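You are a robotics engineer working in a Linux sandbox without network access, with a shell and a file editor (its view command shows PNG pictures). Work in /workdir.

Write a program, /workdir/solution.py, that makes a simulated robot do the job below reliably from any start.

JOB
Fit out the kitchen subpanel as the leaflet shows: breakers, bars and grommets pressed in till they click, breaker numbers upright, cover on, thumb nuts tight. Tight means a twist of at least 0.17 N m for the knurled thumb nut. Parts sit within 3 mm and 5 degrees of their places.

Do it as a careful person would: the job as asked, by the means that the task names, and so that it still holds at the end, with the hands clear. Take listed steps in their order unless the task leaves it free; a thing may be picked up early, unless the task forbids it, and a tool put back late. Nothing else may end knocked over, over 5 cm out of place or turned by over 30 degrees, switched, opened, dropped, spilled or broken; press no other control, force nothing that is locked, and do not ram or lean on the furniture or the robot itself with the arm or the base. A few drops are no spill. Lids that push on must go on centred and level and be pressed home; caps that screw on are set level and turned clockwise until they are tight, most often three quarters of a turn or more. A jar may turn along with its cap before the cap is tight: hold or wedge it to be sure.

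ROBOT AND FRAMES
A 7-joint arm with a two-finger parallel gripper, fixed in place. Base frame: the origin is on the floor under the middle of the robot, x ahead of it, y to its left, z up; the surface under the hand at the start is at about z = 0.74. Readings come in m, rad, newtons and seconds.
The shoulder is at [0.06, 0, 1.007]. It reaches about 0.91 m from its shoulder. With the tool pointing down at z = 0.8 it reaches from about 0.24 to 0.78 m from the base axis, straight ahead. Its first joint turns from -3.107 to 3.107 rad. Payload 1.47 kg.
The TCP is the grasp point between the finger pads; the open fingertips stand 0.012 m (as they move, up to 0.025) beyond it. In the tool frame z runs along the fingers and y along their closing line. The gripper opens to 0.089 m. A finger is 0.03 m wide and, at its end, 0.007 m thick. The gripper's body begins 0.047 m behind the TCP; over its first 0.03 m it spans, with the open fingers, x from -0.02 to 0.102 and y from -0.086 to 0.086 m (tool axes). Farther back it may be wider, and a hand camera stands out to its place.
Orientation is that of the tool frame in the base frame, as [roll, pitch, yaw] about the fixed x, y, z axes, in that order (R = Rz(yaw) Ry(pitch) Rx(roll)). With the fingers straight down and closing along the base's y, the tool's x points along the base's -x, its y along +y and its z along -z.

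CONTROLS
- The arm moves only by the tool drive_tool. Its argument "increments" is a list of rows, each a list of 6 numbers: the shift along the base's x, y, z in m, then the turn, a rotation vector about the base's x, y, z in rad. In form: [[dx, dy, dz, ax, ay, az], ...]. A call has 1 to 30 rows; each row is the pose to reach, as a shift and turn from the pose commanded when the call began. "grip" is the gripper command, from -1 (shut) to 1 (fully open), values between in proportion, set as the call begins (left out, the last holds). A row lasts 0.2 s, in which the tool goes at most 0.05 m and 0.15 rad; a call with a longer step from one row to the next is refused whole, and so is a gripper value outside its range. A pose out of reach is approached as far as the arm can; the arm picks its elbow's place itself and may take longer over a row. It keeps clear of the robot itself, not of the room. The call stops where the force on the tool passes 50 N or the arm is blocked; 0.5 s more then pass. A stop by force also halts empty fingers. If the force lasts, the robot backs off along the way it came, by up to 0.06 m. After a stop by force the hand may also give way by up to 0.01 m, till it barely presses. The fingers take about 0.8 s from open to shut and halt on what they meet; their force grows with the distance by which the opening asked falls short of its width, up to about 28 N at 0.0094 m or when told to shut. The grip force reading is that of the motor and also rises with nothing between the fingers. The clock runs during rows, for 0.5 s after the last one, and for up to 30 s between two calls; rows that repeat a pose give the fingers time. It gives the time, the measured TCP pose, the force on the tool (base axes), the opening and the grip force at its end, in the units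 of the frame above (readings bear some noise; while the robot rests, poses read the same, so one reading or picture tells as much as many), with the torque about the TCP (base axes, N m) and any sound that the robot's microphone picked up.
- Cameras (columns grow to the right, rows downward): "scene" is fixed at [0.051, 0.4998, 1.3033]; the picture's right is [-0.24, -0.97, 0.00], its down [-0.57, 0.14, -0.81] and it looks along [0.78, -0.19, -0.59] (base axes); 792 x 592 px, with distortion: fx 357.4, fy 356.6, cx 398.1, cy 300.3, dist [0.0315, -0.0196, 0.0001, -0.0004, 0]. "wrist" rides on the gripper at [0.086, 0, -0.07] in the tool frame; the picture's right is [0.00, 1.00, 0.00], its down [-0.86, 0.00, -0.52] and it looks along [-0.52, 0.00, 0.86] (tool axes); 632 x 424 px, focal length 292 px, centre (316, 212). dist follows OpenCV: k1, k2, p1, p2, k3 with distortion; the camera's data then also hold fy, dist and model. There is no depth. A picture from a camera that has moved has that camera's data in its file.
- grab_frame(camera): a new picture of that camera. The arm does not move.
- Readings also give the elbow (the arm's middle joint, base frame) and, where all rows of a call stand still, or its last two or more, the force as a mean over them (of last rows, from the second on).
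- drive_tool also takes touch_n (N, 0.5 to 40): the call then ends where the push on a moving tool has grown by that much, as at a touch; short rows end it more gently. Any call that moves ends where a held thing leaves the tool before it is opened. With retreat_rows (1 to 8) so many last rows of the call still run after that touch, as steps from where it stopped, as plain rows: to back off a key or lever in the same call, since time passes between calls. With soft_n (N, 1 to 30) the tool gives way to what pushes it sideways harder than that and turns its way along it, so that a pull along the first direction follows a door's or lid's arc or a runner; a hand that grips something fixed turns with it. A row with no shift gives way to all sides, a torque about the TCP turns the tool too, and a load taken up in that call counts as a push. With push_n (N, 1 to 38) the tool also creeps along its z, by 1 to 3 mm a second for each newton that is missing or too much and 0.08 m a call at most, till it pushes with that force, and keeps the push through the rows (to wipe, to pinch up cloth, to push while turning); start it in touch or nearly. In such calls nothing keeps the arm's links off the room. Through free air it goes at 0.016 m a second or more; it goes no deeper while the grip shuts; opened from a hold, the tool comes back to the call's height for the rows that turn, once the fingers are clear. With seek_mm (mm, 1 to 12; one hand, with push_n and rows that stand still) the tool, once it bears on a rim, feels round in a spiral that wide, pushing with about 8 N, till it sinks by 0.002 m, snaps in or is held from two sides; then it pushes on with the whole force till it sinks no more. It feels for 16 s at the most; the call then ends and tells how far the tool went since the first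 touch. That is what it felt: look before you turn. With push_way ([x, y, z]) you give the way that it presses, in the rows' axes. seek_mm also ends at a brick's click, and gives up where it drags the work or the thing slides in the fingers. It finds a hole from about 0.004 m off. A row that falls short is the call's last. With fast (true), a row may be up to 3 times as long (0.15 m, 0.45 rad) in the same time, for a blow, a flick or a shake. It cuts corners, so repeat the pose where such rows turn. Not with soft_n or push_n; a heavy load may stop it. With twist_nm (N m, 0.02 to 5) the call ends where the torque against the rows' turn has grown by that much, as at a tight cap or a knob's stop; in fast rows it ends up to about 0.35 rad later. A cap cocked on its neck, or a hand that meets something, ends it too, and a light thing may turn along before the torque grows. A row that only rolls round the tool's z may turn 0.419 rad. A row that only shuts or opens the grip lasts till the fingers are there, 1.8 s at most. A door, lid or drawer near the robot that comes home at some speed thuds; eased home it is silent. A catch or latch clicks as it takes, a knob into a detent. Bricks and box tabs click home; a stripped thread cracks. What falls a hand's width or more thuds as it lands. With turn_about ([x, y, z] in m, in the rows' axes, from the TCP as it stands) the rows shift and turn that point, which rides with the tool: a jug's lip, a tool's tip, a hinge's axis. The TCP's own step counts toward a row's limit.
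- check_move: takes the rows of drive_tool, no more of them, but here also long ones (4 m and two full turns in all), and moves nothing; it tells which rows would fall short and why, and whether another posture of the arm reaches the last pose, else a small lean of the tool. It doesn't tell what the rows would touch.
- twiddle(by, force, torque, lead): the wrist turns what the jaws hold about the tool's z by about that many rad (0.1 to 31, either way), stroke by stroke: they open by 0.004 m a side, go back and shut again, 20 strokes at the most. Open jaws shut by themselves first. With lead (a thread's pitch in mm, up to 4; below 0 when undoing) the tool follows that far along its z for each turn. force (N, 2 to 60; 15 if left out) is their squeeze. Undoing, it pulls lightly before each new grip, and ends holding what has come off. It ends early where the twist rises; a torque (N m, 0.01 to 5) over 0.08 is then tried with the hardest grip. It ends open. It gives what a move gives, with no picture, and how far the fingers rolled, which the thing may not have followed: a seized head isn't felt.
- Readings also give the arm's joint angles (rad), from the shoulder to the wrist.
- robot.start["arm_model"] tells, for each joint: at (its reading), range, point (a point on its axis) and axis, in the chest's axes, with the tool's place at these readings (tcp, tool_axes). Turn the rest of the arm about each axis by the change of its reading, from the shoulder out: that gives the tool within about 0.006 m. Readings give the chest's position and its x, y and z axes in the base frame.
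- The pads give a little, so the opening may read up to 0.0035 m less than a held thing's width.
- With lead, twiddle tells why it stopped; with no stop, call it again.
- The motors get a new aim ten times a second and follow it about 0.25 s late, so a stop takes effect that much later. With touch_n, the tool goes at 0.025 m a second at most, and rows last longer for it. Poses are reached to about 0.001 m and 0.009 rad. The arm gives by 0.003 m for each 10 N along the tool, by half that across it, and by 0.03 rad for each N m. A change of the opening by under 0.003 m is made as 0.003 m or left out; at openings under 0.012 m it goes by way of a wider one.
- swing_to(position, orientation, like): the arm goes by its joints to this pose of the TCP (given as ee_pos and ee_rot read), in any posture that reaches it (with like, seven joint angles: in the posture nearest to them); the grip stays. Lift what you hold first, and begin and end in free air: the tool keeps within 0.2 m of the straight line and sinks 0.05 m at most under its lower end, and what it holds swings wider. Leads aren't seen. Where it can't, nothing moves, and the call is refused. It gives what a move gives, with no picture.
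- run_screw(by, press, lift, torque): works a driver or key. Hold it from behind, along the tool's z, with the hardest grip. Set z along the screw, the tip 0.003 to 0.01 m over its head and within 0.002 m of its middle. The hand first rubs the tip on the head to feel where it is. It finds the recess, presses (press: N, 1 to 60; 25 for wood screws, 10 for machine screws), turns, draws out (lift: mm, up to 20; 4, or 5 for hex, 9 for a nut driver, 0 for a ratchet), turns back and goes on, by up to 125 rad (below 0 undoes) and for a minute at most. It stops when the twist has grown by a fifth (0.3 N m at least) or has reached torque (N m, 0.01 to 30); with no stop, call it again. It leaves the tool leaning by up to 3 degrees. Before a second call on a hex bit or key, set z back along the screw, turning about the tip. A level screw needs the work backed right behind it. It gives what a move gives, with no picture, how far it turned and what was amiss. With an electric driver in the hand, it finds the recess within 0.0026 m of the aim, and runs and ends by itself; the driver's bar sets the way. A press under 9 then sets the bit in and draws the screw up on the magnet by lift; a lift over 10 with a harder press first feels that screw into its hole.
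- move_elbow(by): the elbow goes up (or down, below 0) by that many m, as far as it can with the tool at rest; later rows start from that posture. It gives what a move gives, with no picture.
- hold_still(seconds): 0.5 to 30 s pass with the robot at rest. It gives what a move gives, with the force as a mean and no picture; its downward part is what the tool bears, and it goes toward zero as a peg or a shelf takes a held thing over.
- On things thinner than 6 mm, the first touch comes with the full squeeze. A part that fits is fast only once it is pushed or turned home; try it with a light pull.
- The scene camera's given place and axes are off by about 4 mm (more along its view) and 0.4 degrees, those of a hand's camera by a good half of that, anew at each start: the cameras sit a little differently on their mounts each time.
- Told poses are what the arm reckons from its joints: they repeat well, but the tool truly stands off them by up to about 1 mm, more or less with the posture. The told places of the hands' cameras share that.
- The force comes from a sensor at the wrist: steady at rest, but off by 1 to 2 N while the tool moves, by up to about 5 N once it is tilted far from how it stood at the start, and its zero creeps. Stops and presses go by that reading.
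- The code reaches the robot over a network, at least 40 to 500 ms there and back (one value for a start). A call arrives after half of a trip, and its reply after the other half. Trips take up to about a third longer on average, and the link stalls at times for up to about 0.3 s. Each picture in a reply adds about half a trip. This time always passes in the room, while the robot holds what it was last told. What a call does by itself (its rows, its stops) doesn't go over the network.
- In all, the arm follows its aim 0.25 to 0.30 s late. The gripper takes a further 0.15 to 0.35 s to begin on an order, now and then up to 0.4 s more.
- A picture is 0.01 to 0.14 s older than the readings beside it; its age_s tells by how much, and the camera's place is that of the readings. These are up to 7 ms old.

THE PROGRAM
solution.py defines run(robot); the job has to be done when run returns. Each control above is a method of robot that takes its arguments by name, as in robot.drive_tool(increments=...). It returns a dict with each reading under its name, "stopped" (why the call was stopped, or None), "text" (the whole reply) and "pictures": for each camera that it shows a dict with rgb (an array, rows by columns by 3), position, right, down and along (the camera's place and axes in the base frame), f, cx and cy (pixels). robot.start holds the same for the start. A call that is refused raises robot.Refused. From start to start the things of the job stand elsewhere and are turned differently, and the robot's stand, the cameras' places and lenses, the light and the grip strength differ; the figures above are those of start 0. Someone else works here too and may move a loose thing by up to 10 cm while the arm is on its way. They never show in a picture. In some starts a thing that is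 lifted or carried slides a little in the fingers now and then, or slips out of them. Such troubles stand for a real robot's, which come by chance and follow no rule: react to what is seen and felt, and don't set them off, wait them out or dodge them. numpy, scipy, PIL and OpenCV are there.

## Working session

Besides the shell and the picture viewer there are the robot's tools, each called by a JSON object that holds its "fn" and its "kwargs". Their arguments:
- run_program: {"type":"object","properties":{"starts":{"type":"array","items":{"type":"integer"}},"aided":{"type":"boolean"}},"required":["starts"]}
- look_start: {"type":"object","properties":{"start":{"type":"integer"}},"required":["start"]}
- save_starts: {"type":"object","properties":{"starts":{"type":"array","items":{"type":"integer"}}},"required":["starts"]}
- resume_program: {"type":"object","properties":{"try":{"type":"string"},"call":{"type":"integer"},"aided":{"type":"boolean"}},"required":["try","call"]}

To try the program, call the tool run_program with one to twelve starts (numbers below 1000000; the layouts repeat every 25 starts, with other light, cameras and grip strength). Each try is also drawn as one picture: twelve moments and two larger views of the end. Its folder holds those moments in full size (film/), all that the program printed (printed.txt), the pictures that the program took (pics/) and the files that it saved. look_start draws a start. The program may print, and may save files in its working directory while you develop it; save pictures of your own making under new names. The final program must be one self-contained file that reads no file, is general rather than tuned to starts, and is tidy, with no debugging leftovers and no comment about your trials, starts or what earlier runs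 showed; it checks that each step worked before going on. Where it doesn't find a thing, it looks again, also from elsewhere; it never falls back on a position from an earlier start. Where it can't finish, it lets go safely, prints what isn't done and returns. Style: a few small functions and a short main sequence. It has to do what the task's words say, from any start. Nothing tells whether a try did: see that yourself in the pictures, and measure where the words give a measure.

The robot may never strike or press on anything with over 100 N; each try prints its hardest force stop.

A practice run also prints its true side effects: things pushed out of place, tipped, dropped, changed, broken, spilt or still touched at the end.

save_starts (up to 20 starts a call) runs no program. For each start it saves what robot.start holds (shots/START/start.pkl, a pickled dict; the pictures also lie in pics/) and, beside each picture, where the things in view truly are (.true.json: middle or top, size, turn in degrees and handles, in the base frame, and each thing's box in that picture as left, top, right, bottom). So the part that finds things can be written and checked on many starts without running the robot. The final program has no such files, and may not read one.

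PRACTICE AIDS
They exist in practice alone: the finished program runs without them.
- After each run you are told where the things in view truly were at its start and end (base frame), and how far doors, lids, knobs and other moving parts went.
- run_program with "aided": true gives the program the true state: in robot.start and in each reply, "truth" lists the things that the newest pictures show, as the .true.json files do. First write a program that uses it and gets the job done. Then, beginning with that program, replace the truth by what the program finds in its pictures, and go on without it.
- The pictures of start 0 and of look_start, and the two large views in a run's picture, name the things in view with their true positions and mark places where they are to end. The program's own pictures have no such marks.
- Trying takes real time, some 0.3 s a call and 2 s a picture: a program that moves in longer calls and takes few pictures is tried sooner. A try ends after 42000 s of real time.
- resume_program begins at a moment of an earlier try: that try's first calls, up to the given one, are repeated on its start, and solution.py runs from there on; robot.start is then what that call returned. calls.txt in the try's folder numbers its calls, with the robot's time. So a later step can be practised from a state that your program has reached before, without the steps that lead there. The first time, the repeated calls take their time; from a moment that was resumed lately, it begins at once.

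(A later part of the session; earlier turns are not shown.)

```bash
cd /workdir && cat p1_*.py p3_*.py
```

```text
"""Fits out the kitchen subpanel: breakers, bars, grommets, cover and thumb nuts.

Every thing is a few coloured blocks. The wrist camera finds it by those colours and fixes its
pose by the blocks' edges; grips and paths are tested against the same blocks.
Poses are 4 x 4 matrices. Shapes are written in mm; all else is in m, rad and N.
"""
import contextlib
import itertools
from dataclasses import dataclass

import cv2
import numpy as np
from scipy.ndimage import map_coordinates
from scipy.optimize import least_squares
from scipy.spatial.transform import Rotation

MM = 0.001
TABLE = 0.74
WIDEST = 0.089
X, Y, Z = np.eye(3)
CORNERS = np.array(list(itertools.product((0, 1), repeat=3)))
WOOD, DARK, PALE, GREY, RED, BLUE, YELLOW, GREEN, ANY = range(9)


class Trouble(Exception):
    """A step did not work."""


class Refusal(Trouble):
    """The robot would not make a move."""


# ---------------------------------------------------------------- poses

def pose(position=(0, 0, 0), turn=(0, 0, 0)):
    """Pose from a position and a rotation vector or matrix."""
    result = np.eye(4)
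    result[:3, :3] = turn if np.ndim(turn) == 2 else Rotation.from_rotvec(turn).as_matrix()
    result[:3, 3] = position
    return result


def apply(frame, points):
    return points @ np.swapaxes(frame[..., :3, :3], -1, -2) + frame[..., None, :3, 3]


def inverse(frame):
    return np.linalg.inv(frame)


def moved(frame, shift=(0, 0, 0), turn=(0, 0, 0)):
    """The frame shifted, and turned about its own origin, in base axes."""
    return pose(frame[:3, 3] + shift, Rotation.from_rotvec(turn).as_matrix() @ frame[:3, :3])


def offset(start, goal):
    """Shift and rotation vector that take start to goal."""
    turn = Rotation.from_matrix(goal[:3, :3] @ start[:3, :3].T).as_rotvec()
    return np.r_[goal[:3, 3] - start[:3, 3], turn]


def norm(vectors):
    return np.linalg.norm(vectors, axis=-1)


def grid(*axes):
    return np.stack(np.meshgrid(*axes, indexing="ij"), -1).reshape(-1, len(axes))


# ---------------------------------------------------------------- shapes

class Shape:
    """Blocks (x0, x1, y0, y1, z0, z1, colour), of which the first `sharp` have visible edges,
    and rings (x, y, z, axis, radius). The origin is the middle of the underside. `rests` are the
    axes that may point up, `fold` is how often it repeats in a turn about z, `key` its main colour."""

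    def __init__(self, blocks, rings=(), sharp=None, spacing=3, rests=(Z,), odd=(), fold=1, key=GREY):
        self.rests, self.odd, self.key = rests, odd, key
        self.twins = np.array([pose(turn=Z * 2 * np.pi * k / fold) for k in range(fold)])
        blocks = np.array(blocks, float)
        self.blocks = np.sort(blocks[:, :6].reshape(-1, 3, 2)).transpose(0, 2, 1) * MM
        self.centres, self.halves = self.blocks.mean(1), np.diff(self.blocks, axis=1)[:, 0] / 2
        self.colours = blocks[:, 6].astype(int)
        self.corners = self.blocks[:, :1] + CORNERS * np.diff(self.blocks, axis=1)
        self.bounds = np.array([self.blocks.min((0, 1)), self.blocks.max((0, 1))])
        self.middle = self.bounds.mean(0)
        self.size = norm(self.bounds[1] - self.bounds[0])
        edges = []
        for corners in self.corners[:sharp]:
            for a, b in itertools.combinations(corners, 2):
                count = int(norm(b - a) / (spacing * MM))
                if np.count_nonzero(b - a) == 1:
                    edges += [(a + (b - a) * (i + 0.5) / count, b - a) for i in range(count)]
        self.straight = len(edges)
        for *centre, axis, radius in rings:
            u, v = np.roll(np.eye(3), -axis, 0)[1:] * radius * MM
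            for a in np.linspace(0, 2 * np.pi, int(8 + 2.5 * radius), endpoint=False):
                edges.append((np.array(centre) * MM + u * np.cos(a) + v * np.sin(a),
                              v * np.cos(a) - u * np.sin(a)))
        self.edges, self.tangents = np.array(edges).reshape(-1, 2, 3).transpose(1, 0, 2)

    def resting(self, up, place, yaw):
        """Pose on a level surface, with the axis `up` upward and the middle over `place`."""
        side = np.roll(np.abs(up), 1)
        frame = pose(turn=Z * yaw) @ pose(turn=np.array([side, np.cross(up, side), up]))
        frame[:3, 3] = place - frame[:3, :3] @ self.middle
        frame[2, 3] = place[2] - (self.bounds @ up).min()
        return frame


def breaker_shape(colour, half):
    toggle = 5 if half < 20 else half - 2
    return Shape([(-half, half, -37.5, 37.5, 0, 38, DARK), (-half, half, -22.5, 22.5, 38, 53, colour),
                  (1 - half, half - 1, -21, -3, 53, 53.2, PALE), (-toggle, toggle, 10, 17, 53, 62, DARK),
                  (3 - half, half - 3, 1, 20, 53, 53.1, DARK)],
                 [(x, y, z, 0, 2) for x in (-half, half) for y, z in ((28, 28), (-28, 10))], sharp=4,
                 rests=(Z, X, -X), odd=(Y, -Y), key=colour)


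def bar_shape(colour, metal):
    screws = range(-25, 26, 10)
    return Shape([(-35, 35, -7, 7, 0, 20, colour), (-33, 33, -5, 5, 20, 29, metal)]
                 + [(x - 2.6, x + 2.6, -2.6, 2.6, 29, 30, PALE) for x in screws],
                 [(x, *ring) for x in screws for ring in ((-5, 24.5, 1, 2), (5, 24.5, 1, 2), (0, 30, 2, 3))],
                 sharp=2, spacing=2, rests=(Z, Y), odd=(-Z,), fold=2, key=colour)


def panel_shape():
    blocks = [(x - 6.2, x + 6.2, -0.2, 50.2, 22, 22.1, WOOD) for x in range(-70, 71, 28)]
    blocks += [(-115, 115, 87, 90, 12, 61.8, GREY), (-115, 115, -90, -87, 12, 38, GREY),
               (-44, 44, -90, -87, 38, 61.8, GREY), (-115, 115, -90, 90, 12, 15, GREY),
               (-85.5, 85.5, -16, 66, 15, 22, DARK)]
    for s in (-1, 1):
        colour = GREEN if s > 0 else GREY
        blocks += [(s * 112, s * 115, -90, 90, 12, 61.8, GREY), (s * 66, s * 115, -90, -87, 38, 61.8, GREY),
                   (s * 83.3, s * 85.5, -16, 66, 22, 30, DARK), (-85.5, 85.5, 25 + s * 39, 25 + s * 41, 22, 30, DARK)]
        for k in (-1, 1):
            blocks += [(s * 9.8, s * 86.2, k * 8.2 - 50, k * 10.2 - 50, 15, 22, colour),
                       (s * 48 + k * 36.2, s * 48 + k * 38.2, -60.2, -39.8, 15, 22, colour)]
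    sharp = len(blocks)
    blocks += [(x - 0.8, x + 0.8, -14, 64, 22, 30, DARK) for x in (-28, 0, 28, 56)]
    blocks += [(x - r, x + r, -45 - r, -45 + r, 15, z, GREY) for x in (-102, 102) for r, z in ((5.5, 62), (2, 76))]
    blocks += [(-140, 140, -106, 106, 0, 12, WOOD)]
    return Shape(blocks, [(x, -45, 76.6, 2, 2.3) for x in (-102, 102)], sharp, spacing=6)


PANEL = panel_shape()
GROMMET = Shape([(-15, 15, -8.2, -2.7, 0, 28, DARK), (-15, 15, 2.7, 8.2, 0, 28, DARK),
                 (-9.8, 9.8, -2.7, 2.7, 4, 28, DARK)],
                [(0, y, 15.7, 1, r) for y in (-8.4, 8.4) for r in (6, 9)], spacing=1.5,
                rests=(Y, Z, -Z, X), fold=2)
NUT = Shape([(-x, x, -y, y, *z) for x, y in ((13, 3.4), (11.5, 6.7), (6.7, 11.5), (3.4, 13))
             for z in ((6, 15, ANY), (15, 16, GREY), (5.2, 6, GREY))]
            + [(-6.3, 6.3, -6.3, 6.3, 0, 5.2, GREY), (-2.2, 2.2, -2.2, 2.2, -0.1, 16.1, DARK)],
            [(0, 0, z, 2, r) for z, r in ((16, 3.15), (16, 3.2), (16, 13.5), (5.1, 13.5), (0, 9), (0, 4.1))],
            sharp=0, rests=(Z, -Z), odd=(X,), fold=12)
COVER = Shape([(-118, 118, -93, 0.8, 0, 2, GREY), (-118, 118, 49.2, 93, 0, 2, GREY),
               (-118, -84, 0.8, 49.2, 0, 2, GREY), (84, 118, 0.8, 49.2, 0, 2, GREY),
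               (-84.2, 84.2, 56, 72, 2, 2.1, PALE), (-24.6, 24.6, -31.7, -20.3, 2, 23.5, DARK)],
              [(x, -45, 2, 2, 4.1) for x in (-102, 102)], spacing=4)
LEAFLET = Shape([(-210, 210, 0, 1, 0, 282, GREY)]
                + [(-208, 208, y, y + 60, 0, z, ANY) for y, z in ((1, 280), (61, 210), (121, 140))],
                sharp=1, spacing=8)
LINK = Shape([(-45, 45, -45, 45, -45, 45, ANY)], sharp=0)

# Zones to keep out of, in the panel's frame: the kits on either side and the cover's rails, the room
# that the leaflet may take till it has been seen, and the layer in which loose things lie.
NEIGHBOURS = Shape([(475, 1200, -125, 35, 0, 45, ANY), (555, 1200, -140, 170, 0, 45, ANY),
                    (615, 1200, -140, 170, 0, 200, ANY),
                    (555, 1200, 165, 450, 0, 285, ANY), (-555, -1200, 40, 450, 0, 130, ANY),
                    (182, 398, -140, 30, 0, 12, ANY)], sharp=0)
BEHIND_PANEL = Shape([(-300, 300, 140, 450, 0, 180, ANY), (-300, 300, 200, 450, 180, 280, ANY)], sharp=0)
LOW_LAYER = Shape([(-2000, 2000, -2000, 2000, -500, 58, ANY)], sharp=0)


@dataclass(eq=False)
class Part:
    """`seat` is its place in the panel. To fit it, the fingers close across its y, `width` apart,
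    with their tips at `tips`. To move it about they take one of the blocks `handles`."""
    name: str
    shape: Shape
    seat: tuple
    tips: tuple
    width: float
    handles: list
    entry: float
    frame: np.ndarray = None
    lost: bool = True
    fitted: bool = False

    def __post_init__(self):
        self.seat, self.tips = pose(np.array(self.seat) * MM), np.array(self.tips) * MM
        self.width, self.entry = self.width * MM, self.entry * MM
        self.handles = np.reshape(self.handles, (-1, 3, 2)).transpose(0, 2, 1) * MM

    @property
    def middle(self):
        return apply(self.frame, self.shape.middle[None])[0]


def parts_in_order():
    """What the leaflet shows, step by step. The panel's x is to the right, its y to the back."""
    breakers = [Part(f"{name} breaker", breaker_shape(colour, half), (x, 25, 22), (0, 0, 41), 45,
                     [(-half, half, -37.5, 37.5, 0, 38), (-half, half, -22.5, 7.5, 0, 53.2),
                      (-half, half, -22.5, 22.5, 38, 53)], 8)
                for name, colour, half, x in (("grey", GREY, 26, -56), ("left red", RED, 12, -14), ("blue", BLUE, 12, 14),
                                              ("right red", RED, 12, 42), ("yellow", YELLOW, 12, 70))]
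    bars = [Part(f"{name} bar", bar_shape(colour, metal), (x, -50, 15), (0, 0, 12), 14,
                 [(-35, 35, -7, 7, 0, 20), (-33, 33, -5, 5, 0, 30)], 7)
            for name, colour, metal, x in (("white", PALE, GREY, -48), ("green", GREEN, YELLOW, 48))]
    sides = (("left", -1), ("right", 1))
    grommets = [Part(f"{name} grommet", GROMMET, (55 * s, -88.5, 34), (0, 0, 12), 16.4,
                     [(-15, 15, -8.2, 8.2, 0, 28)], 28) for name, s in sides]
    cover = Part("cover", COVER, (0, 0, 62), (0, -26, 6), 12, [], 15)
    nuts = [Part(f"{name} nut", NUT, (102 * s, -45, 64), (0, 0, 4), 27, [(-13.5, 13.5, -13.5, 13.5, 0, 16)], 13)
            for name, s in sides]
    return breakers + bars + grommets + [cover] + nuts


# ---------------------------------------------------------------- moving

MAST = np.array([-0.115, 0.157])  # the upright on the robot's own stand, which the arm keeps away from


def clearance(shape, frames, others):
    """The gap, up to 30 mm, between each of the others and the shape at each of the frames."""
    gaps = np.full((len(others), len(frames)), 30 * MM)
    for row, (other, frame) in zip(gaps, others):
        local = inverse(frame) @ frames
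        apart = apply(local, shape.centres)[:, :, None] - other.centres
        outside = norm(np.maximum(np.abs(apart) - other.halves, 0))
        n, a, b = np.nonzero(outside < norm(shape.halves)[:, None] + 30 * MM)
        own = np.swapaxes(local[n, :3, :3], 1, 2)
        crossed = np.cross(own[:, :, None], np.eye(3) + 1e-6).reshape(-1, 9, 3)
        axes = np.hstack([own, own * 0 + np.eye(3), crossed / norm(crossed)[..., None]])
        gap = (np.abs(axes @ apart[n, a, b, :, None]) - np.abs(axes) @ other.halves[b, :, None]
               - np.abs(axes @ local[n, :3, :3]) @ shape.halves[a, :, None])
        np.minimum.at(row, n, gap.max((1, 2)))
    return gaps


class Arm:
    """The robot's kinematics and controls. `tool`, `joints` and `opening` are its newest readings,
    `aim` is the pose commanded and `sounds` what it has heard."""

    def __init__(self, robot):
        self.robot, self.sounds, model = robot, "", robot.start["arm_model"]
        self.note(robot.start)
        self.zero, self.home, self.aim = np.array(model["at"]), self.tool, self.tool
        self.random = np.random.default_rng(0)
        self.limits = np.array(model["range"]) + [0.2, -0.2]
        self.limits[0] = -1.8, 1.8
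        self.points = np.add(model["point"], robot.start["chest position"])
        self.axes = model["axis"] / norm(model["axis"])[:, None]
        self.twists = np.zeros((7, 4, 4))
        self.twists[:, :3, :3] = np.cross(np.eye(3), self.axes[:, None])
        self.twists[:, :3, 3] = np.cross(self.points, self.axes)

    def note(self, reply):
        self.tool = pose(reply["ee_pos"], Rotation.from_euler("xyz", reply["ee_rot"]).as_matrix())
        self.joints, self.opening = np.array(reply["joint angles"]), reply["width"]
        self.sounds += "".join(line for line in reply["text"].splitlines() if line.startswith("heard"))
        return reply

    def call(self, control, **arguments):
        try:
            return self.note(getattr(self.robot, control)(**arguments))
        except self.robot.Refused as refusal:
            raise Refusal(f"{control} was refused: {refusal}") from None

    def chain(self, joints):
        """Tool poses, and the joints' places and axes, for rows of joint angles."""
        turns = (joints - self.zero)[..., None, None]
        links = np.eye(4) + np.sin(turns) * self.twists + (1 - np.cos(turns)) * (self.twists @ self.twists)
        for j in range(1, 7):
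            links[:, j] = links[:, j - 1] @ links[:, j]
        axes = (links[..., :3, :3] @ self.axes[..., None])[..., 0]
        return links[:, 6] @ self.home, apply(links, self.points[:, None])[:, :, 0], axes

    def solve(self, goals, joints=None):
        """Joint angles, with the elbow up, for tool poses, and which of the poses they reach."""
        if joints is None:
            azimuth = np.arctan2(*(goals[:, :3, 3] - self.points[0]).T[1::-1])
            roll = (azimuth - np.arctan2(-goals[:, 0, 1], goals[:, 1, 1])) % (2 * np.pi) - np.pi
            joints = np.c_[azimuth, np.tile([0.1, 0, 1.4, 0, 1.3], (len(goals), 1)), roll]
        for step in range(40):
            tools, points, axes = self.chain(joints)
            turns = Rotation.from_matrix(goals[:, :3, :3] @ np.swapaxes(tools[:, :3, :3], 1, 2)).as_rotvec()
            errors = np.c_[goals[:, :3, 3] - tools[:, :3, 3], 0.3 * turns]
            rates = np.dstack([np.cross(axes, tools[:, None, :3, 3] - points), 0.3 * axes])
            pull = -0.3 * joints * (np.arange(7) == 2) * (step < 30)
            wanted = np.linalg.solve(np.swapaxes(rates, 1, 2) @ rates + 4e-4 * np.eye(6),
                                     (errors - (pull[:, None] @ rates)[:, 0])[..., None])
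            change = pull + (rates @ wanted)[..., 0]
            change /= np.maximum(np.abs(change).max(1, keepdims=True) / 0.3, 1)
            joints = np.clip(joints + change, *self.limits.T)
        unbent = (joints[:, 3] < 0.35) | (joints[:, 5] < 0.2)
        return joints, (norm(errors) < 0.3 * MM) & ~unbent & (self.mast_gap(joints) > 0)

    def mast_gap(self, joints):
        points = self.chain(joints)[1]
        line = np.concatenate([np.linspace(points[:, j], points[:, j + 1], 8) for j in (1, 2, 3)])
        return norm(line[..., :2] - MAST).min(0) - 0.12

    def gaps(self, joints, carried, others):
        """Clearance of the forearm and of the (shape, pose in the tool's frame) pairs it carries."""
        tools, points, _ = self.chain(joints)
        links = np.tile(np.eye(4), (4, len(joints), 1, 1))
        links[..., :3, 3] = np.linspace(points[:, 5], points[:, 3], 4)
        forearm = clearance(LINK, links.reshape(-1, 4, 4), others).reshape(len(others), 4, -1).min(1)
        return np.min([forearm] + [clearance(shape, tools @ seat, others) for shape, seat in carried], 0)

    def route(self, goal, carried, others, least=0.0):
        """Joint angles by way of which the arm reaches the goal and keeps clear, with at least so wide a detour."""
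        def gaps(joints):
            return np.vstack([self.gaps(joints, carried, others), self.mast_gap(joints) + 20 * MM])

        ends = np.array([self.joints, goal])
        needed = np.minimum(20 * MM, gaps(ends).min(1, keepdims=True) - 3 * MM)
        for spread in [spread for spread in (0, 0.05, 0.1, 0.15, 0.2, 0.3, 0.4, 0.5, 0.6) if spread >= least]:
            count = 25 if spread else 1
            detours = self.random.normal(size=(count, 1, 7)) * [0.4, 0.7, 0, 1, 0.5, 1, 0.5] - 0.7 * np.eye(7)[1]
            shares = np.sort(self.random.uniform(0, 1, (count, 2, 1)), 1) * bool(spread)
            vias = np.clip(self.joints + shares * (goal - self.joints) + spread * detours, *self.limits.T)
            paths = np.hstack([np.tile(ends[0], (count, 1, 1)), vias, np.tile(ends[1], (count, 1, 1))])
            along = np.linspace(paths[:, :-1], paths[:, 1:], 16 if spread else 40, axis=2)
            clear = (gaps(along.reshape(-1, 7)) >= needed).all(0).reshape(count, -1).all(1)
            if clear.any():
                lengths = np.abs(np.diff(paths, axis=1)).max(2).sum(1)
                return paths[np.argmin(lengths + 99 * ~clear), 1 if spread else 3:]
        raise Trouble("there is no clear way for the arm")

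    def swing(self, joints):
        """Goes straight through joint space, in pieces that are short enough to be followed."""
        pieces = int(np.abs(joints - self.joints)[:6].max() / 1.3) + 1
        vias = np.linspace(self.joints, joints, pieces + 1)[1:]
        for via, tool in zip(vias, self.chain(vias)[0]):
            euler = Rotation.from_matrix(tool[:3, :3]).as_euler("xyz")
            reply = self.call("swing_to", position=tool[:3, 3].tolist(), orientation=euler.tolist(), like=via.tolist())
            self.aim = self.tool if reply["stopped"] else tool
            if reply["stopped"]:
                raise Trouble(f"the arm was {reply['stopped']}")

    def follow(self, path, **options):
        """Drives through the poses, one in each row, and keeps track of the aim."""
        rows = np.array([offset(self.aim, goal) for goal in [self.aim, *path]])
        reply = self.call("drive_tool", increments=rows[1:].tolist(), **options)
        if "measured" in (reply["stopped"] or ""):
            self.aim = self.tool
        elif reply["stopped"] or norm(offset(self.tool, path[-1])[:3]) > 15 * MM:
            line = np.linspace(rows[:-1], rows[1:], 100).reshape(-1, 6)
            reached = line[norm((line - offset(self.aim, self.tool)) * np.repeat([1, 0.02], 3)).argmin()]
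            self.aim = moved(self.aim, reached[:3], reached[3:])
        else:
            self.aim = path[-1]
        return reply

    def lower(self, goal, force, slowly=0.0, pace=2 * MM, **options):
        """Lines up over the goal and goes down to it, the last stretch at so much a row, or to a touch.
        Gives the height that is left."""
        height = max(self.aim[2, 3] - goal[2, 3], MM)
        over, near = moved(goal, height * Z), moved(goal, min(slowly, height) * Z)
        path = steps(self.aim, over) + steps(over, near) + steps(near, goal, max(pace, min(slowly, height) / 22))
        self.follow(path, touch_n=force, **options)
        return self.tool[2, 3] - goal[2, 3]

    def rise(self, height, pace=0.025):
        self.follow(steps(self.aim, moved(self.aim, height * Z), pace))

    def jaws(self, opening):
        self.follow([self.aim], grip=grip_value(opening))


def steps(start, goal, pace=0.04):
    """Poses on the straight way from start to goal, at most `pace` apart."""
    change = offset(start, goal)
    count = int(max(norm(change[:3]) / pace, norm(change[3:]) / 0.12)) + 1
    return [moved(start, row[:3], row[3:]) for row in np.linspace(0, change, count + 1)[1:]]


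def grip_value(opening):
    return float(np.clip(2 * opening / WIDEST - 1, -1, 1))
```

```bash
cd /workdir && cat p6_*.py x_nut.py x_job.py dev.py lg.py
```

```text
# ---------------------------------------------------------------- handling parts

# Shifts (x, y) and turns to try, one after the other, when a part lands on the rim of its place.
NUDGES = np.array([(0, 0, 0), (1, 0, 0), (-1, 0, 0), (0, 1, 0), (0, -1, 0),
                   (1, 1, 0), (-1, -1, 0), (1, -1, 0), (-1, 1, 0), (0, 0, 1), (0, 0, -1)]) * [1.6 * MM, 1.6 * MM, 0.012]


def sight(bench, part):
    """Fixes the part's pose from close by."""
    view, others, shape = bench.snap(), bench.things(part), part.shape
    score, frame = confirm(view, shape, part.frame, others)
    fresh = recognise(view, shape, bench.under(part.middle) + 12 * MM * Z * (shape is COVER), 0.015, others)
    score, frame = best_of([(score + 0.03, frame), fresh])
    if score < FAINT:
        part.lost = True
        raise Trouble("it is not where it was")
    if shape is COVER:
        _, frame = fit(view, shape, frame, np.diag([2 * MM] * 3 + [0.02] * 3), others)
    part.frame = frame


def approach(bench, part):
    """Brings the hand over the part, and gives the move to make from there."""
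    move = plan(bench, part)
    for _ in range(3):
        bench.travel(move.start)
        bench.arm.jaws(WIDEST)
        sight(bench, move.part)
        move = plan(bench, part)
        if np.abs(move.start - bench.arm.joints).max() < 0.15:
            return move
    bench.travel(move.start)
    return move


def pick(bench, move):
    arm, part = bench.arm, move.part
    if arm.lower(part.frame @ move.grip, 6, grip=grip_value(move.width + SLACK)) > 3 * MM:
        raise Trouble("something is in the way of the fingers")
    arm.jaws(0)
    if not 0.6 * move.width - 2 * MM < arm.opening < move.width + 5 * MM:
        part.lost = True
        raise Trouble("the grip missed")
    bench.held, bench.grip = part, move.grip
    arm.rise(HOVER + 0.01)
    check_hold(bench)


def check_hold(bench):
    if bench.arm.opening < 5 * MM:
        bench.held.lost, bench.held = True, None
        raise Trouble("it slipped out of the fingers")


def gauge(bench):
    """Fixes how the part sits in the fingers, and gives the view."""
    view, shape = bench.snap(), bench.held.shape
    tool = view.told @ inverse(CAMERA)
    frame, axes = tool @ inverse(bench.grip), np.kron(np.eye(2), tool[:3, :3])
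    if shape is NUT:
        axes *= [1, 1, 0.3, 0, 0, 0]
    firm = fit(view, shape, frame, axes * [1.2 * MM, 0.5 * MM, 0.8 * MM, 0.003, 0.012, 0.005])
    score, slid = fit(view, shape, frame, axes * [3 * MM, 0.5 * MM, 4 * MM, 0.003, 0.09, 0.005])
    dlog('   gauge', round(firm[0], 2), (offset(inverse(bench.grip), inverse(tool) @ firm[1]) * 1e3).round(1), round(score, 2), (offset(inverse(bench.grip), inverse(tool) @ slid) * 1e3).round(1))
    bench.grip = inverse(best_of([firm, (score - 0.04, slid)])[1]) @ tool
    return view


def carry(bench, move):
    """Takes the part over its goal, and gives the view from there."""
    bench.travel(move.end)
    bench.arm.follow([bench.arm.aim])
    check_hold(bench)
    return gauge(bench)


def let_go(bench, frame, slack):
    """Opens the fingers on a part that rests at the frame, and draws them clear."""
    bench.held.frame, bench.held = frame, None
    bench.arm.jaws(bench.arm.opening + slack)
    bench.arm.rise(HOVER)


def set_down(bench, frame):
    """Stands the held part on the bench."""
    left = bench.arm.lower(moved(frame @ bench.grip, -6 * MM * Z), 3, 12 * MM)
    check_hold(bench)
    if left > 14 * MM:
        raise Trouble("something lies where it was to stand")
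    let_go(bench, frame, SLACK)


def enter(bench, seat, depth):
    """Lowers the held part till it is less than `depth` over its seat, feeling round if it lands
    on the rim. Gives the tool's pose for the seat."""
    arm, part = bench.arm, bench.held
    pace = MM if part.shape is COVER else 2 * MM
    for x, y, turn in NUDGES:
        goal = seat @ pose((x, y, 0), Z * turn) @ bench.grip
        left = arm.lower(moved(goal, -2 * MM * Z), 3, part.entry + 6 * MM, pace) - 2 * MM
        dlog('   left', round(left * 1e3, 1))
        check_hold(bench)
        if left < depth:
            return goal
        arm.rise(4 * MM)
    raise Trouble("it does not go into its place")


def press_home(arm, goal):
    for force in (25, 40):
        if "snap" not in arm.sounds:
            arm.lower(moved(goal, -16 * MM * Z), force, 0.03, 1.5 * MM)
    if "snap" not in arm.sounds:
        raise Trouble("it did not click")


def insert(bench, move, view):
    arm, part = bench.arm, bench.held
    others = bench.things()[1:] + [(part.shape, arm.tool @ inverse(bench.grip))]
    score, panel = fit(view, PANEL, bench.panel, np.diag([0.7 * MM, 0.7 * MM, 0.4 * MM, 0.001, 0.001, 0.002]), others)
    dlog('   panel off', round(score, 2), (offset(bench.panel, panel) * 1e3).round(1))
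    seat, arm.sounds = panel @ inverse(bench.panel) @ move.goal, ""
    if part.shape is NUT:
        tighten(bench, seat)
    elif part.shape is COVER:
        goal = enter(bench, seat, 4 * MM)
        arm.lower(moved(goal, -6 * MM * Z), 10, 0.03, MM)
    else:
        goal = enter(bench, seat, 3.5 * MM)
        press_home(arm, goal)
    dlog('   seated', (offset(seat @ bench.grip, arm.tool) * 1e3).round(1))
    let_go(bench, move.goal, 7 * MM)
    part.fitted = True


def back_off(bench, move):
    """Draws the hand clear after a failed move, and puts back what it still holds."""
    arm = bench.arm
    if not bench.held and arm.opening > 5 * MM and move.part.lost:
        arm.jaws(arm.opening + SLACK)
    arm.rise(HOVER)
    if bench.held:
        check_hold(bench)
        bench.travel(move.start)
        set_down(bench, move.part.frame)


def handle(bench, part):
    """Makes one move that brings the part nearer to being fitted."""
    move = approach(bench, part)
    dlog('MOVE', move.part.name, round(move.width * 1e3), round(move.cost, 1), move.final, 'tilt', round(np.degrees(np.arcsin((move.part.frame @ move.grip)[2, 0]))))
    try:
        pick(bench, move)
        view = carry(bench, move)
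        if move.final:
            insert(bench, move, view)
        else:
            set_down(bench, move.goal)
    except Trouble:
        bench.shunned += [move.start, move.end]
        back_off(bench, move)
        raise


def install(bench, part):
    bench.shunned, doubtful = [], False
    for _ in range(12):
        try:
            if part.lost or doubtful:
                bench.find(part)
            doubtful = False
            handle(bench, part)
        except Trouble as trouble:
            print(f"{part.name}: {trouble}")
            dlog('TROUBLE', part.name, trouble)
            doubtful = True
        if part.fitted:
            return
    raise Trouble(f"the {part.name} could not be fitted")
def tighten(bench,seat):
    arm=bench.arm; goal=enter(bench,seat,0.02); bench.snap()
    def rep(): dlog('   at',(offset(seat@bench.grip,arm.tool)*1e3).round(1),'j7',arm.joints[6])
    if 'left' in bench.held.name:
        arm.lower(moved(goal,-2*MM*Z),6,.03,MM); rep()
        for i in range(4):
            r=arm.call('twiddle',by=7.0,force=20,torque=0.22,lead=1.0); arm.aim=arm.tool; rep(); bench.snap()
            if r['stopped']: break
    else:
        for i in range(14):
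            room=2.8-arm.joints[6]; n=int(room/.2)+1
            rows=[moved(arm.aim,turn=arm.aim[:3,2]*a) for a in np.linspace(0,room,n+1)[1:]]
            a0=arm.aim; r=arm.follow(rows,push_n=3,twist_nm=0.2); rep()
            if r['stopped']: break
            arm.aim=moved(arm.aim,Z*(arm.tool[2,3]-arm.aim[2,3]))
            arm.jaws(0.04); bench.snap(); room=-2.8-arm.joints[6]; n=int(-room/.4)+1
            arm.follow([moved(arm.aim,turn=arm.aim[:3,2]*a) for a in np.linspace(0,room,n+1)[1:]]); arm.jaws(0); rep()
            if arm.opening<.02: break
def run(robot):
    b=Bench(Spy(robot))
    try:
        b.get_bearings(); _state(b)
        for p in b.parts[9:]:
            install(b,p); _finish()
        b.look(b.on_table(0,-.04,.06),.2,0,np.pi/2)
    finally:
        _finish()
def run(robot):
    b=Bench(Spy(robot))
    try:
        b.get_bearings(); _state(b)
        for p in b.parts:
            try: install(b,p)
            except Trouble as t: print(t)
            _finish()
        print('NOT DONE',[p.name for p in b.parts if not p.fitted])
    finally:
        _finish()


# ---- DEV ONLY
import pickle, time as _time
KN={'stopped','text','clock','ee_pos','ee_rot','force','moment','width','finger_force','joint angles','elbow',"joints allow a turn about the tool's z of",'chest position','chest axes','truth','pictures','taken'}
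LOG=[]; LINES=[]; KEYS=set()
def dlog(*a):
    LINES.append(' '.join(str(x) for x in a))
class Spy:
    def __init__(s,r): s.r=r; s.start=r.start; s.Refused=r.Refused; s.n=0; s.last=r.start
    def __getattr__(s,name):
        def call(**k):
            s.n+=1
            a={x:(np.round(np.array(y[-1])*1e3,1).tolist(),len(y)) if x=='increments' else np.round(y,2).tolist() for x,y in k.items() if x not in('orientation','position','camera')}
            try: R=getattr(s.r,name)(**k)
            except s.Refused as e: dlog(s.n,name,a,k.get('position'),'REFUSED',e); raise
            if name=='grab_frame':
                dlog(s.n,'pic'); LOG.append(('pic',s.n,{x:y for x,y in R['pictures'][k['camera']].items() if x!='rgb'},{x:s.last[x] for x in('ee_pos','ee_rot','width')},R.get('truth')))
            else:
                s.last=R; ex=[l for l in R['text'].split('\n') if l.split(':')[0] not in KN and l.strip() and l!=R['stopped']]
                dq=round(float(np.abs(np.array(R['joint angles'])-k['like']).max()),2) if 'like' in k else ''
                new={x:R[x] for x in R if x not in KN and x not in KEYS}; KEYS.update(new)
                dlog(s.n,name,a,'t',R['clock'],R['ee_pos'],'F',R['force'],'M',R['moment'],'w',R['width'],R['finger_force'],dq,R['stopped'] or '',ex or '',('NEWKEYS',new) if new else '')
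            return R
        return call
def _trace(cls,name,show):
    f=cls[name] if isinstance(cls,dict) else getattr(cls,name)
    def g(*a,**k):
        t=_time.process_time(); r=f(*a,**k); x=show(a,r)
        if x: dlog(f'   [{name} {_time.process_time()-t:.1f}s]',x)
        return r
    cls.__setitem__(name,g) if isinstance(cls,dict) else setattr(cls,name,g)
def _fr(f): return None if f is None else ((f[:3,3]*1e3).round(1).tolist(),Rotation.from_matrix(f[:3,:3]).as_euler('zxy',degrees=True).round(1).tolist())
_trace(Bench,'search',lambda a,r:(a[1].name,_fr(None if a[1].lost else inverse(a[0].panel)@a[1].frame)))
_trace(globals(),'calibrate',lambda a,r:(_fr(r[0]),(offset(np.eye(4),r[1])*1e3).round(2).tolist()))
_trace(globals(),'recognise',lambda a,r:f'{r[0]:.2f}' if r[0]>.4 else '')
_trace(Arm,'route',lambda a,r:'detour' if len(r)>1 else '')
def _finish():
    open('log.txt','w').write('\n'.join(LINES)+'\n'); pickle.dump(LOG,open('log.pkl','wb'))
_trace(globals(),'sight',lambda a,r:(a[1].name,_fr(inverse(a[0].panel)@a[1].frame)))
def _state(b,tag='state'): LOG.append((tag,b.panel,b.mount,b.leaflet,[p.frame for p in b.parts],b.robot.n,b.held and b.parts.index(b.held),b.grip))
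_trace(globals(),'gauge',lambda a,r:_state(a[0],'gauge'))
_trace(globals(),'pick',lambda a,r:_state(a[0],'pick'))
import sys,re,glob
d=glob.glob('runs/'+sys.argv[1])[0]; a,b=int(sys.argv[2]),int(sys.argv[3]); brief=len(sys.argv)>4; n=0
for l in open(d+'/log.txt'):
    m=re.match(r'(\d+) ',l)
    if m: n=int(m.group(1))
    if not a<=n<=b or '[recognise' in l or '[route' in l: continue
    if brief and m and not re.search('stopped in|REFUSED|sound|click|thud|twiddle',l): continue
    l=re.sub(r"'increments': |'like': \[[^]]*\]|drive_tool |\['mean force: [^']*'\]|'mean force: [^']*',? ?",'',l.rstrip())
    l=l.replace('([0.0, 0.0, 0.0, 0.0, 0.0, 0.0], 1)','').replace('the force on the tool changed by as much as was asked','TOUCH').replace('; the commanded pose is now the measured one','')
    l=re.sub(r"(\d\.\d{4})\d+",r"\1",l); l=re.sub(r"; the commanded pose (now lies|is)[^\[]*",' ',l); l=l.replace(', ',',').replace('swing_to {}','sw')
    l=re.sub(r'\["stopped in row \d+: TOUCH $','',l); l=re.sub(r",?'stopped in row[^']*'",'',l)
    if brief: l=re.sub(r' M \[[^]]*\]','',l)
    print(l[:420])
```

```bash
cd /workdir && cat p2_*.py
```

```text
# ---------------------------------------------------------------- seeing

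FAR = 1e3


def reach_of_tips(opening):
    """How far the fingertips stand beyond the TCP."""
    return np.sqrt(0.055 ** 2 - (opening / 2 - 0.009) ** 2) - 0.0299


def hand_shape(opening):
    tip, pad = reach_of_tips(opening) / MM, opening / 2 / MM
    steps = ((7, 0, 20, 15), (12, 20, 36, 15), (24, 36, 48, 17), (42, 48, 78, 17))
    blocks = [(-x, x, s * pad, s * (pad + y), tip - a, tip - b, DARK) for s in (-1, 1) for y, a, b, x in steps]
    blocks += [(-24, 24, -55, 55, -47, -100, PALE), (-38, 38, -50, 50, -100, -150, PALE),
               (-53, -30, -38, 38, -78, -120, DARK), (75, 103, -22, 22, -62, -85, DARK),
               (85, 114, -22, 22, -78, -100, DARK), (-45, 45, -45, 45, -150, -290, PALE)]
    return Shape(blocks, sharp=0)


def cast(shape, frame, eye, rays):
    """Multiples of the rays at which they meet the shape, and a code for the face met."""
    eye, rays = apply(inverse(frame), eye[None]), (rays @ frame[:3, :3] + 1e-12).T.copy()
    a, b = (shape.blocks - eye).transpose(1, 2, 0)[..., None] / rays[:, None]
    enter = np.minimum(a, b)
    depth = enter.max(0)
    depth[(depth > np.maximum(a, b).min(0)) | (depth < 0)] = FAR
    block, each = depth.argmin(0), np.arange(depth.shape[1])
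    return depth[block, each], 3 * shape.colours[block] + enter[:, block, each].argmax(0)


def ramp(values, low, high):
    return np.clip((values - low) / (high - low), 0, 1)


def tones(rgb):
    """Lightness, redness and blueness of each pixel, and of the well lit wood among them."""
    log = np.log(cv2.GaussianBlur(rgb, (0, 0), 0.7) + 12)
    light, red, blue = channels = np.array([log[..., 1], log[..., 0] - log[..., 1], log[..., 2] - log[..., 1]])
    wood = (red > 0.03) & (red < 0.33) & (blue < -0.15) & (blue > -0.6) & (light > 4.2)
    if wood.sum() < 500:
        wood = light >= np.median(light)
    return channels, np.median(channels[:, wood & (light >= np.median(light[wood]))], axis=1)


def colour_maps(rgb, tint):
    """For each colour class, how well each pixel fits it (-1 to 1), with the wood's tint as a reference."""
    channels, wood = tones(rgb)
    light, red, blue = channels - np.r_[wood[0], wood[1:] if tint is None else tint][:, None, None]
    maps = np.zeros(rgb.shape[:2] + (8,), np.float32)
    maps[..., RED] = ramp(red - 0.3 * np.maximum(-blue, 0), 0.3, 0.5) * ramp(blue, -0.2, 0)
    maps[..., BLUE] = ramp(blue - red, 0.65, 1)
    maps[..., YELLOW] = ramp(-blue, 0.08, 0.26) * ramp(red, 0.28, 0.18)
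    maps[..., GREEN] = ramp(-red, 0.2, 0.38) * ramp(blue, 0.25, 0.1)
    plain = 1 - maps.max(2)
    maps[..., GREY] = plain * np.maximum(ramp(blue - red, 0.12, 0.28), ramp(-light, 1.15, 1.45))
    maps[..., DARK] = maps[..., GREY] * ramp(-light, 0.15, 0.5)
    maps[..., PALE] = maps[..., GREY] * ramp(-light, 0.85, 0.45)
    maps[..., WOOD] = plain - maps[..., GREY]
    return 2 * maps - 1


class View:
    """A picture, with the blocks of the hand left out of it."""

    def __init__(self, picture, mount, hand=None, tint=None):
        self.rgb = picture["rgb"].astype(np.float32)
        axes = np.column_stack([picture[k] for k in ("right", "down", "along")])
        self.told = pose(picture["position"], Rotation.from_matrix(axes).as_matrix())
        self.focal, self.centre = picture["f"], np.array([picture["cx"], picture["cy"]]) - 0.5
        self.mount(mount)
        self.free = np.ones(self.rgb.shape[:2], np.float32)
        if hand:
            for corners in hand[0].corners[:8]:
                outline = cv2.convexHull(self.project(apply(hand[1], corners)).astype(np.int32))
                cv2.fillConvexPoly(self.free, outline, 0)
            self.free = cv2.erode(self.free, np.ones((7, 7)))
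        self.maps = colour_maps(self.rgb, tint) * self.free[..., None]

    def mount(self, correction):
        self.camera = self.told @ correction
        self.eye = self.camera[:3, 3]

    def project(self, points):
        local = (points - self.eye) @ self.camera[:3, :3]
        pixels = local[..., :2] / np.maximum(local[..., 2:], 0.005) * self.focal + self.centre
        return np.clip(pixels, -3000, 3000)

    def rays(self, pixels):
        return np.c_[(pixels - self.centre) / self.focal, np.ones(len(pixels))] @ self.camera[:3, :3].T

    def onto(self, points, height):
        """Where the lines of sight through the points meet a level plane."""
        rays = points - self.eye
        return self.eye + rays * (height - self.eye[2]) / np.minimum(rays[..., 2:], -0.01)

    def shown(self, points, others):
        """Which of the points are in the picture and not hidden."""
        result = map_coordinates(self.free, self.project(points).T[::-1], order=0) > 0
        rays = points - self.eye
        for shape, frame in others:
            aside = norm(np.cross(rays, apply(frame, shape.middle[None]) - self.eye)) / norm(rays)
            near = np.flatnonzero(result & (aside < shape.size / 2))
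            result[near] = cast(shape, frame, self.eye, rays[near])[0] > 0.99
        return result

    def colours(self, points, others):
        """The colour maps at a grid of points; zero where those are hidden."""
        pixels = self.project(points)
        maps = np.dstack([sample(self.maps[..., :4], pixels), sample(self.maps[..., 4:], pixels)])
        return maps * self.shown(points.reshape(-1, 3), others).reshape(*points.shape[:2], 1)


def sample(image, pixels):
    return cv2.remap(image, np.float32(pixels), None, cv2.INTER_LINEAR)


def stencil(view, shape, frame, centre, cells, step):
    """Weights of the colours that the thing, with bare wood round it, would show from above."""
    axis = (np.arange(cells) - cells // 2) * step
    depth, faces = cast(shape, frame, view.eye, centre + grid(axis, axis, [0]) - view.eye)
    labels = np.where(depth < FAR, faces // 3, 255).reshape(cells, cells)
    near = cv2.dilate(np.uint8(labels < 255), np.ones((5, 5))) > 0
    weights = np.float32(labels[..., None] == np.arange(8))
    weights[..., WOOD] += near & (labels == 255)
    weights /= np.sqrt(weights.sum((0, 1)) + 30)
    return weights / weights.sum()


def match(view, shape, frames, radius, others):
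    """Slides each pose over the picture by up to radius: (score, pose), the best first."""
    step = max(shape.size / 45, 1.3 * MM)
    corners = np.array([apply(frame, shape.corners) for frame in frames]).reshape(-1, 3)
    centre = (corners.min(0) + corners.max(0)) / 2
    span = min(np.abs(view.onto(corners, centre[2]) - centre).max(), 1.5 * shape.size)
    cells, slack = 2 * int(span / step) + 7, int(radius / step)
    axis = np.arange(-(cells // 2) - slack, cells // 2 + slack + 1) * step
    maps = view.colours(centre + grid(axis, axis, [0]).reshape(len(axis), -1, 3), others)
    colours = sorted({WOOD, *shape.colours} - {ANY})
    maps, found = np.ascontiguousarray(maps[..., colours]), []
    for frame in frames:
        weights = np.ascontiguousarray(stencil(view, shape, frame, centre, cells, step)[..., colours])
        _, score, _, (j, i) = cv2.minMaxLoc(cv2.matchTemplate(maps, weights, cv2.TM_CCORR))
        found.append((score, moved(frame, np.array([i - slack, j - slack, 0]) * step)))
    return sorted(found, key=lambda item: -item[0])


def visible_edges(view, shape, frame, others):
    """Points on the edges that should show, their pixels and the edges' normals in the picture."""
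    points = apply(frame, shape.edges)
    pixels = view.project(points)
    along = view.project(apply(frame, shape.edges + 0.01 * shape.tangents)) - pixels
    normals = along[:, ::-1] * [-1, 1] / (norm(along)[:, None] + 1e-9)
    depth = (points - view.eye) @ view.camera[:3, 2]
    (a, face_a), (b, face_b) = (cast(shape, frame, view.eye, view.rays(pixels + s * normals)) for s in (-0.3, 0.3))
    differ = (face_a != face_b) | (np.abs(a - b) > 4 * MM)
    differ[shape.straight:] = True
    keep = differ & (np.minimum(a, b) > depth - 1.2 * MM) & view.shown(points, others)
    keep &= (np.abs(pixels - view.centre) < view.centre - 4).all(1)
    return points[keep], pixels[keep], normals[keep]


def contrast(view, pixels, normals, radius):
    """Steps across each edge, in pixels, and the picture's gradient and relative contrast there."""
    steps = np.arange(-radius - 0.5, radius + 0.6, 0.25)
    line = pixels[:, None] + steps[:, None] * normals[:, None]
    along = normals[:, None, ::-1] * [-1, 1]
    values = sum(cv2.remap(view.rgb, np.float32(line + s * along), None, cv2.INTER_CUBIC,
                           borderMode=cv2.BORDER_REPLICATE) for s in (-1.2, 0, 1.2)) / 3
    slope = norm(values[:, 4:] - values[:, :-4])
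    strength = slope / (values[:, 2:-2].mean(2) + 40)
    return steps[2:-2], slope, strength ** 2 / (strength ** 2 + 0.09 ** 2)


def edge_rates(view, points, normals, pivot):
    """Pixels by which each edge moves along its normal with a shift, and a turn about the pivot."""
    local = (points - view.eye) @ view.camera[:3, :3]
    rates = np.c_[normals, -(normals * local[:, :2]).sum(1) / local[:, 2]] * view.focal / local[:, 2:]
    rates = rates @ view.camera[:3, :3].T
    return np.c_[rates, np.cross(points - pivot, rates)]


def edge_errors(view, pixels, normals, radius):
    """Distance to the nearest clear edge in the picture, and a weight for it."""
    steps, slope, strength = contrast(view, pixels, normals, radius + 0.5)
    peaks = (slope[:, 1:-1] > slope[:, :-2]) & (slope[:, 1:-1] >= slope[:, 2:])
    merit = peaks * strength[:, 1:-1] / (1 + (2 * steps[1:-1] / radius) ** 2)
    each, k = np.arange(len(pixels)), merit.argmax(1) + 1
    before, at, after = slope[each, k - 1], slope[each, k], slope[each, k + 1]
    errors = steps[k] + np.clip(0.125 * (after - before) / np.maximum(2 * at - before - after, 1e-6), -0.2, 0.2)
    return errors, merit.max(1)


def fit(view, shape, frame, freedom, others=()):
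    """Lays the shape's edges on the picture's. The columns of freedom are the shifts and turns
    (about its middle) by which the pose may be off. Gives the share of edges met, and the pose."""
    random = np.random.default_rng(0)
    gone = np.zeros(freedom.shape[1])
    centred = pose(shape.middle)
    start, result = frame @ centred, frame
    for stage in range(5):
        points, pixels, normals = visible_edges(view, shape, result, others)
        if len(points) < 12:
            return 0, frame
        rates = edge_rates(view, points, normals, (result @ centred)[:3, 3]) @ freedom
        if stage == 0:
            radius = int(np.clip(2.5 * np.percentile(norm(rates), 80), 2, 40))
            steps, _, strength = contrast(view, pixels, normals, radius)
            for spread in (1.2, 0.6, 0.3, 0.12):
                blur = cv2.GaussianBlur(np.float32(strength), (0, 1), max(0.25 * radius * spread, 0.1) * 1.5)
                trials = gone + spread * random.normal(size=(700, len(gone)))
                trials[0] = gone
                index = np.clip(np.rint((trials @ rates.T - steps[0]) * 4), 0, len(steps) - 1).astype(int)
                merit = blur[np.arange(len(points)), index].mean(1) - 0.004 * (trials ** 2).sum(1)
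                gone = trials[merit.argmax()]
        else:
            errors, weights = edge_errors(view, pixels, normals, 2.5 if stage < 3 else 1.5)
            weighted = rates.T * weights
            gone = gone + np.linalg.solve(weighted @ rates + np.eye(len(gone)), weighted @ errors - gone)
        change = freedom @ gone
        result = moved(start, change[:3], change[3:]) @ inverse(centred)
    return (weights.sum() + 6) / (len(weights) + 20), result


def best_of(found):
    return max(found, key=lambda item: item[0], default=(0, None))


def sliding(shift, turn):
    """Freedom of a thing that rests on a level surface."""
    return np.diag([shift, shift, 0.3 * MM, 0.001, 0.001, turn])


def calibrate(views, panel):
    """The panel's pose and the camera's seat on its mount that fit all the views together."""
    marks = []
    for view in views:
        _, own = fit(view, PANEL, panel, np.diag([3 * MM, 3 * MM, 2 * MM, 0.003, 0.003, 0.012]))
        points, pixels, normals = visible_edges(view, PANEL, own, ())
        if len(points) < 100:
            continue
        errors, weights = edge_errors(view, pixels, normals, 1.5)
        marks.append((view, apply(inverse(own), points), pixels + errors[:, None] * normals,
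                      normals * weights[:, None]))
    spread = np.array([10 * MM, 10 * MM, 2 * MM, 0.001, 0.001, 0.05] + [2 * MM] * 3 + [0.004] * 3)

    def residuals(scaled):
        shift, turn, *seat = (scaled * spread).reshape(4, 3)
        misses = [scaled]
        for view, points, pixels, normals in marks:
            view.mount(pose(*seat))
            misses.append(((view.project(apply(moved(panel, shift, turn), points)) - pixels) * normals).sum(1))
        return np.concatenate(misses)

    shift, turn, *seat = (least_squares(residuals, np.zeros(12), loss="soft_l1", f_scale=0.4).x * spread).reshape(4, 3)
    return moved(panel, shift, turn), pose(*seat)


def blobs(view, shape, panel, others):
    """(strength, place) of the patches round the panel that have about the shape's colour and size.
    Those seen from straight above count most."""
    step = 4 * MM
    points = apply(panel, grid(np.arange(-0.55, 0.47, step), np.arange(-0.19, 0.45, step), [10 * MM]))
    points = points.reshape(255, -1, 3)
    patch = np.maximum(view.colours(points, others)[..., shape.key], 0)
    width = min(shape.size / 6, 0.03) / step
    blob = cv2.GaussianBlur(patch, (0, 0), width) - cv2.GaussianBlur(patch, (0, 0), 2.5 * width)
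    peaks = (blob == cv2.dilate(blob, np.ones((9, 9)))) & (blob > 0.04)
    rays = view.eye - points[peaks]
    return zip(blob[peaks] * rays[:, 2] / norm(rays), points[peaks] - 10 * MM * Z)


def recognise(view, shape, place, radius, others):
    """The best (score, pose) for the shape at rest within radius of the place."""
    yaws = np.radians(np.arange(0, 360, 12))
    best = (0, None)
    for rests, doubt in ((shape.rests, 0), (shape.odd, 0.1)):
        frames = [shape.resting(up, place, yaw) for up in rests
                  for yaw in (yaws[:len(yaws) // len(shape.twins)] if up[2] else yaws)]
        found = match(view, shape, frames, radius, others) if frames and best[0] < 0.6 else []
        tried = []
        for score, frame in found:
            if score > max(0.1, found[0][0] - 0.15) and len(tried) < 12 and all(
                    norm(offset(frame, other)[3:]) > 0.5 for other in tried):
                tried.append(frame)
                score, frame = confirm(view, shape, frame, others)
                if clearance(shape, frame[None], others).min() > -6 * MM:
                    best = best_of([best, (score - doubt, frame)])
    return best


def confirm(view, shape, frame, others, shift=3 * MM, turn=0.1):
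    """Refines a pose, and scores it by both edges and colours."""
    edges, frame = fit(view, shape, frame, sliding(shift, turn), others)
    return (edges + match(view, shape, [frame], 0, others)[0][0]) / 2, frame


def glimpse_panel(view):
    """(score, rough pose) of the panel, known from afar by its six copper strips."""
    def detail(image):
        return np.float32(image) - cv2.GaussianBlur(np.float32(image), (0, 0), 4)

    step = 3 * MM
    points = grid(np.arange(-100, 300) * step, np.arange(-266, 266) * step, [TABLE + 22 * MM]).reshape(400, -1, 3)
    red, _, blue = cv2.split(sample(view.rgb, view.project(points)))
    warmth = np.clip(detail((red - blue) / (red + blue + 20)), -0.12, 0.12)
    found = []
    for yaw in np.radians(np.arange(-90, 90, 3)):
        x, y, _ = apply(pose(turn=-Z * yaw), grid(*[np.arange(-35, 36) * 3] * 2, [0])).T.reshape(3, 71, 71)
        strips = detail((abs(x % 28 - 14) < 6) & (abs(x) < 84) & (abs(y) < 25))
        _, score, _, (j, i) = cv2.minMaxLoc(cv2.matchTemplate(warmth, strips, cv2.TM_CCORR))
        frame = pose(points[i + 35, j + 35], Z * yaw)
        if frame[:2, 1] @ frame[:2, 3] < 0:
            frame = moved(frame, turn=Z * np.pi)
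        found.append((score / (strips ** 2).sum(), frame @ pose(np.array([0, -25, -22]) * MM)))
    return best_of(found)
```

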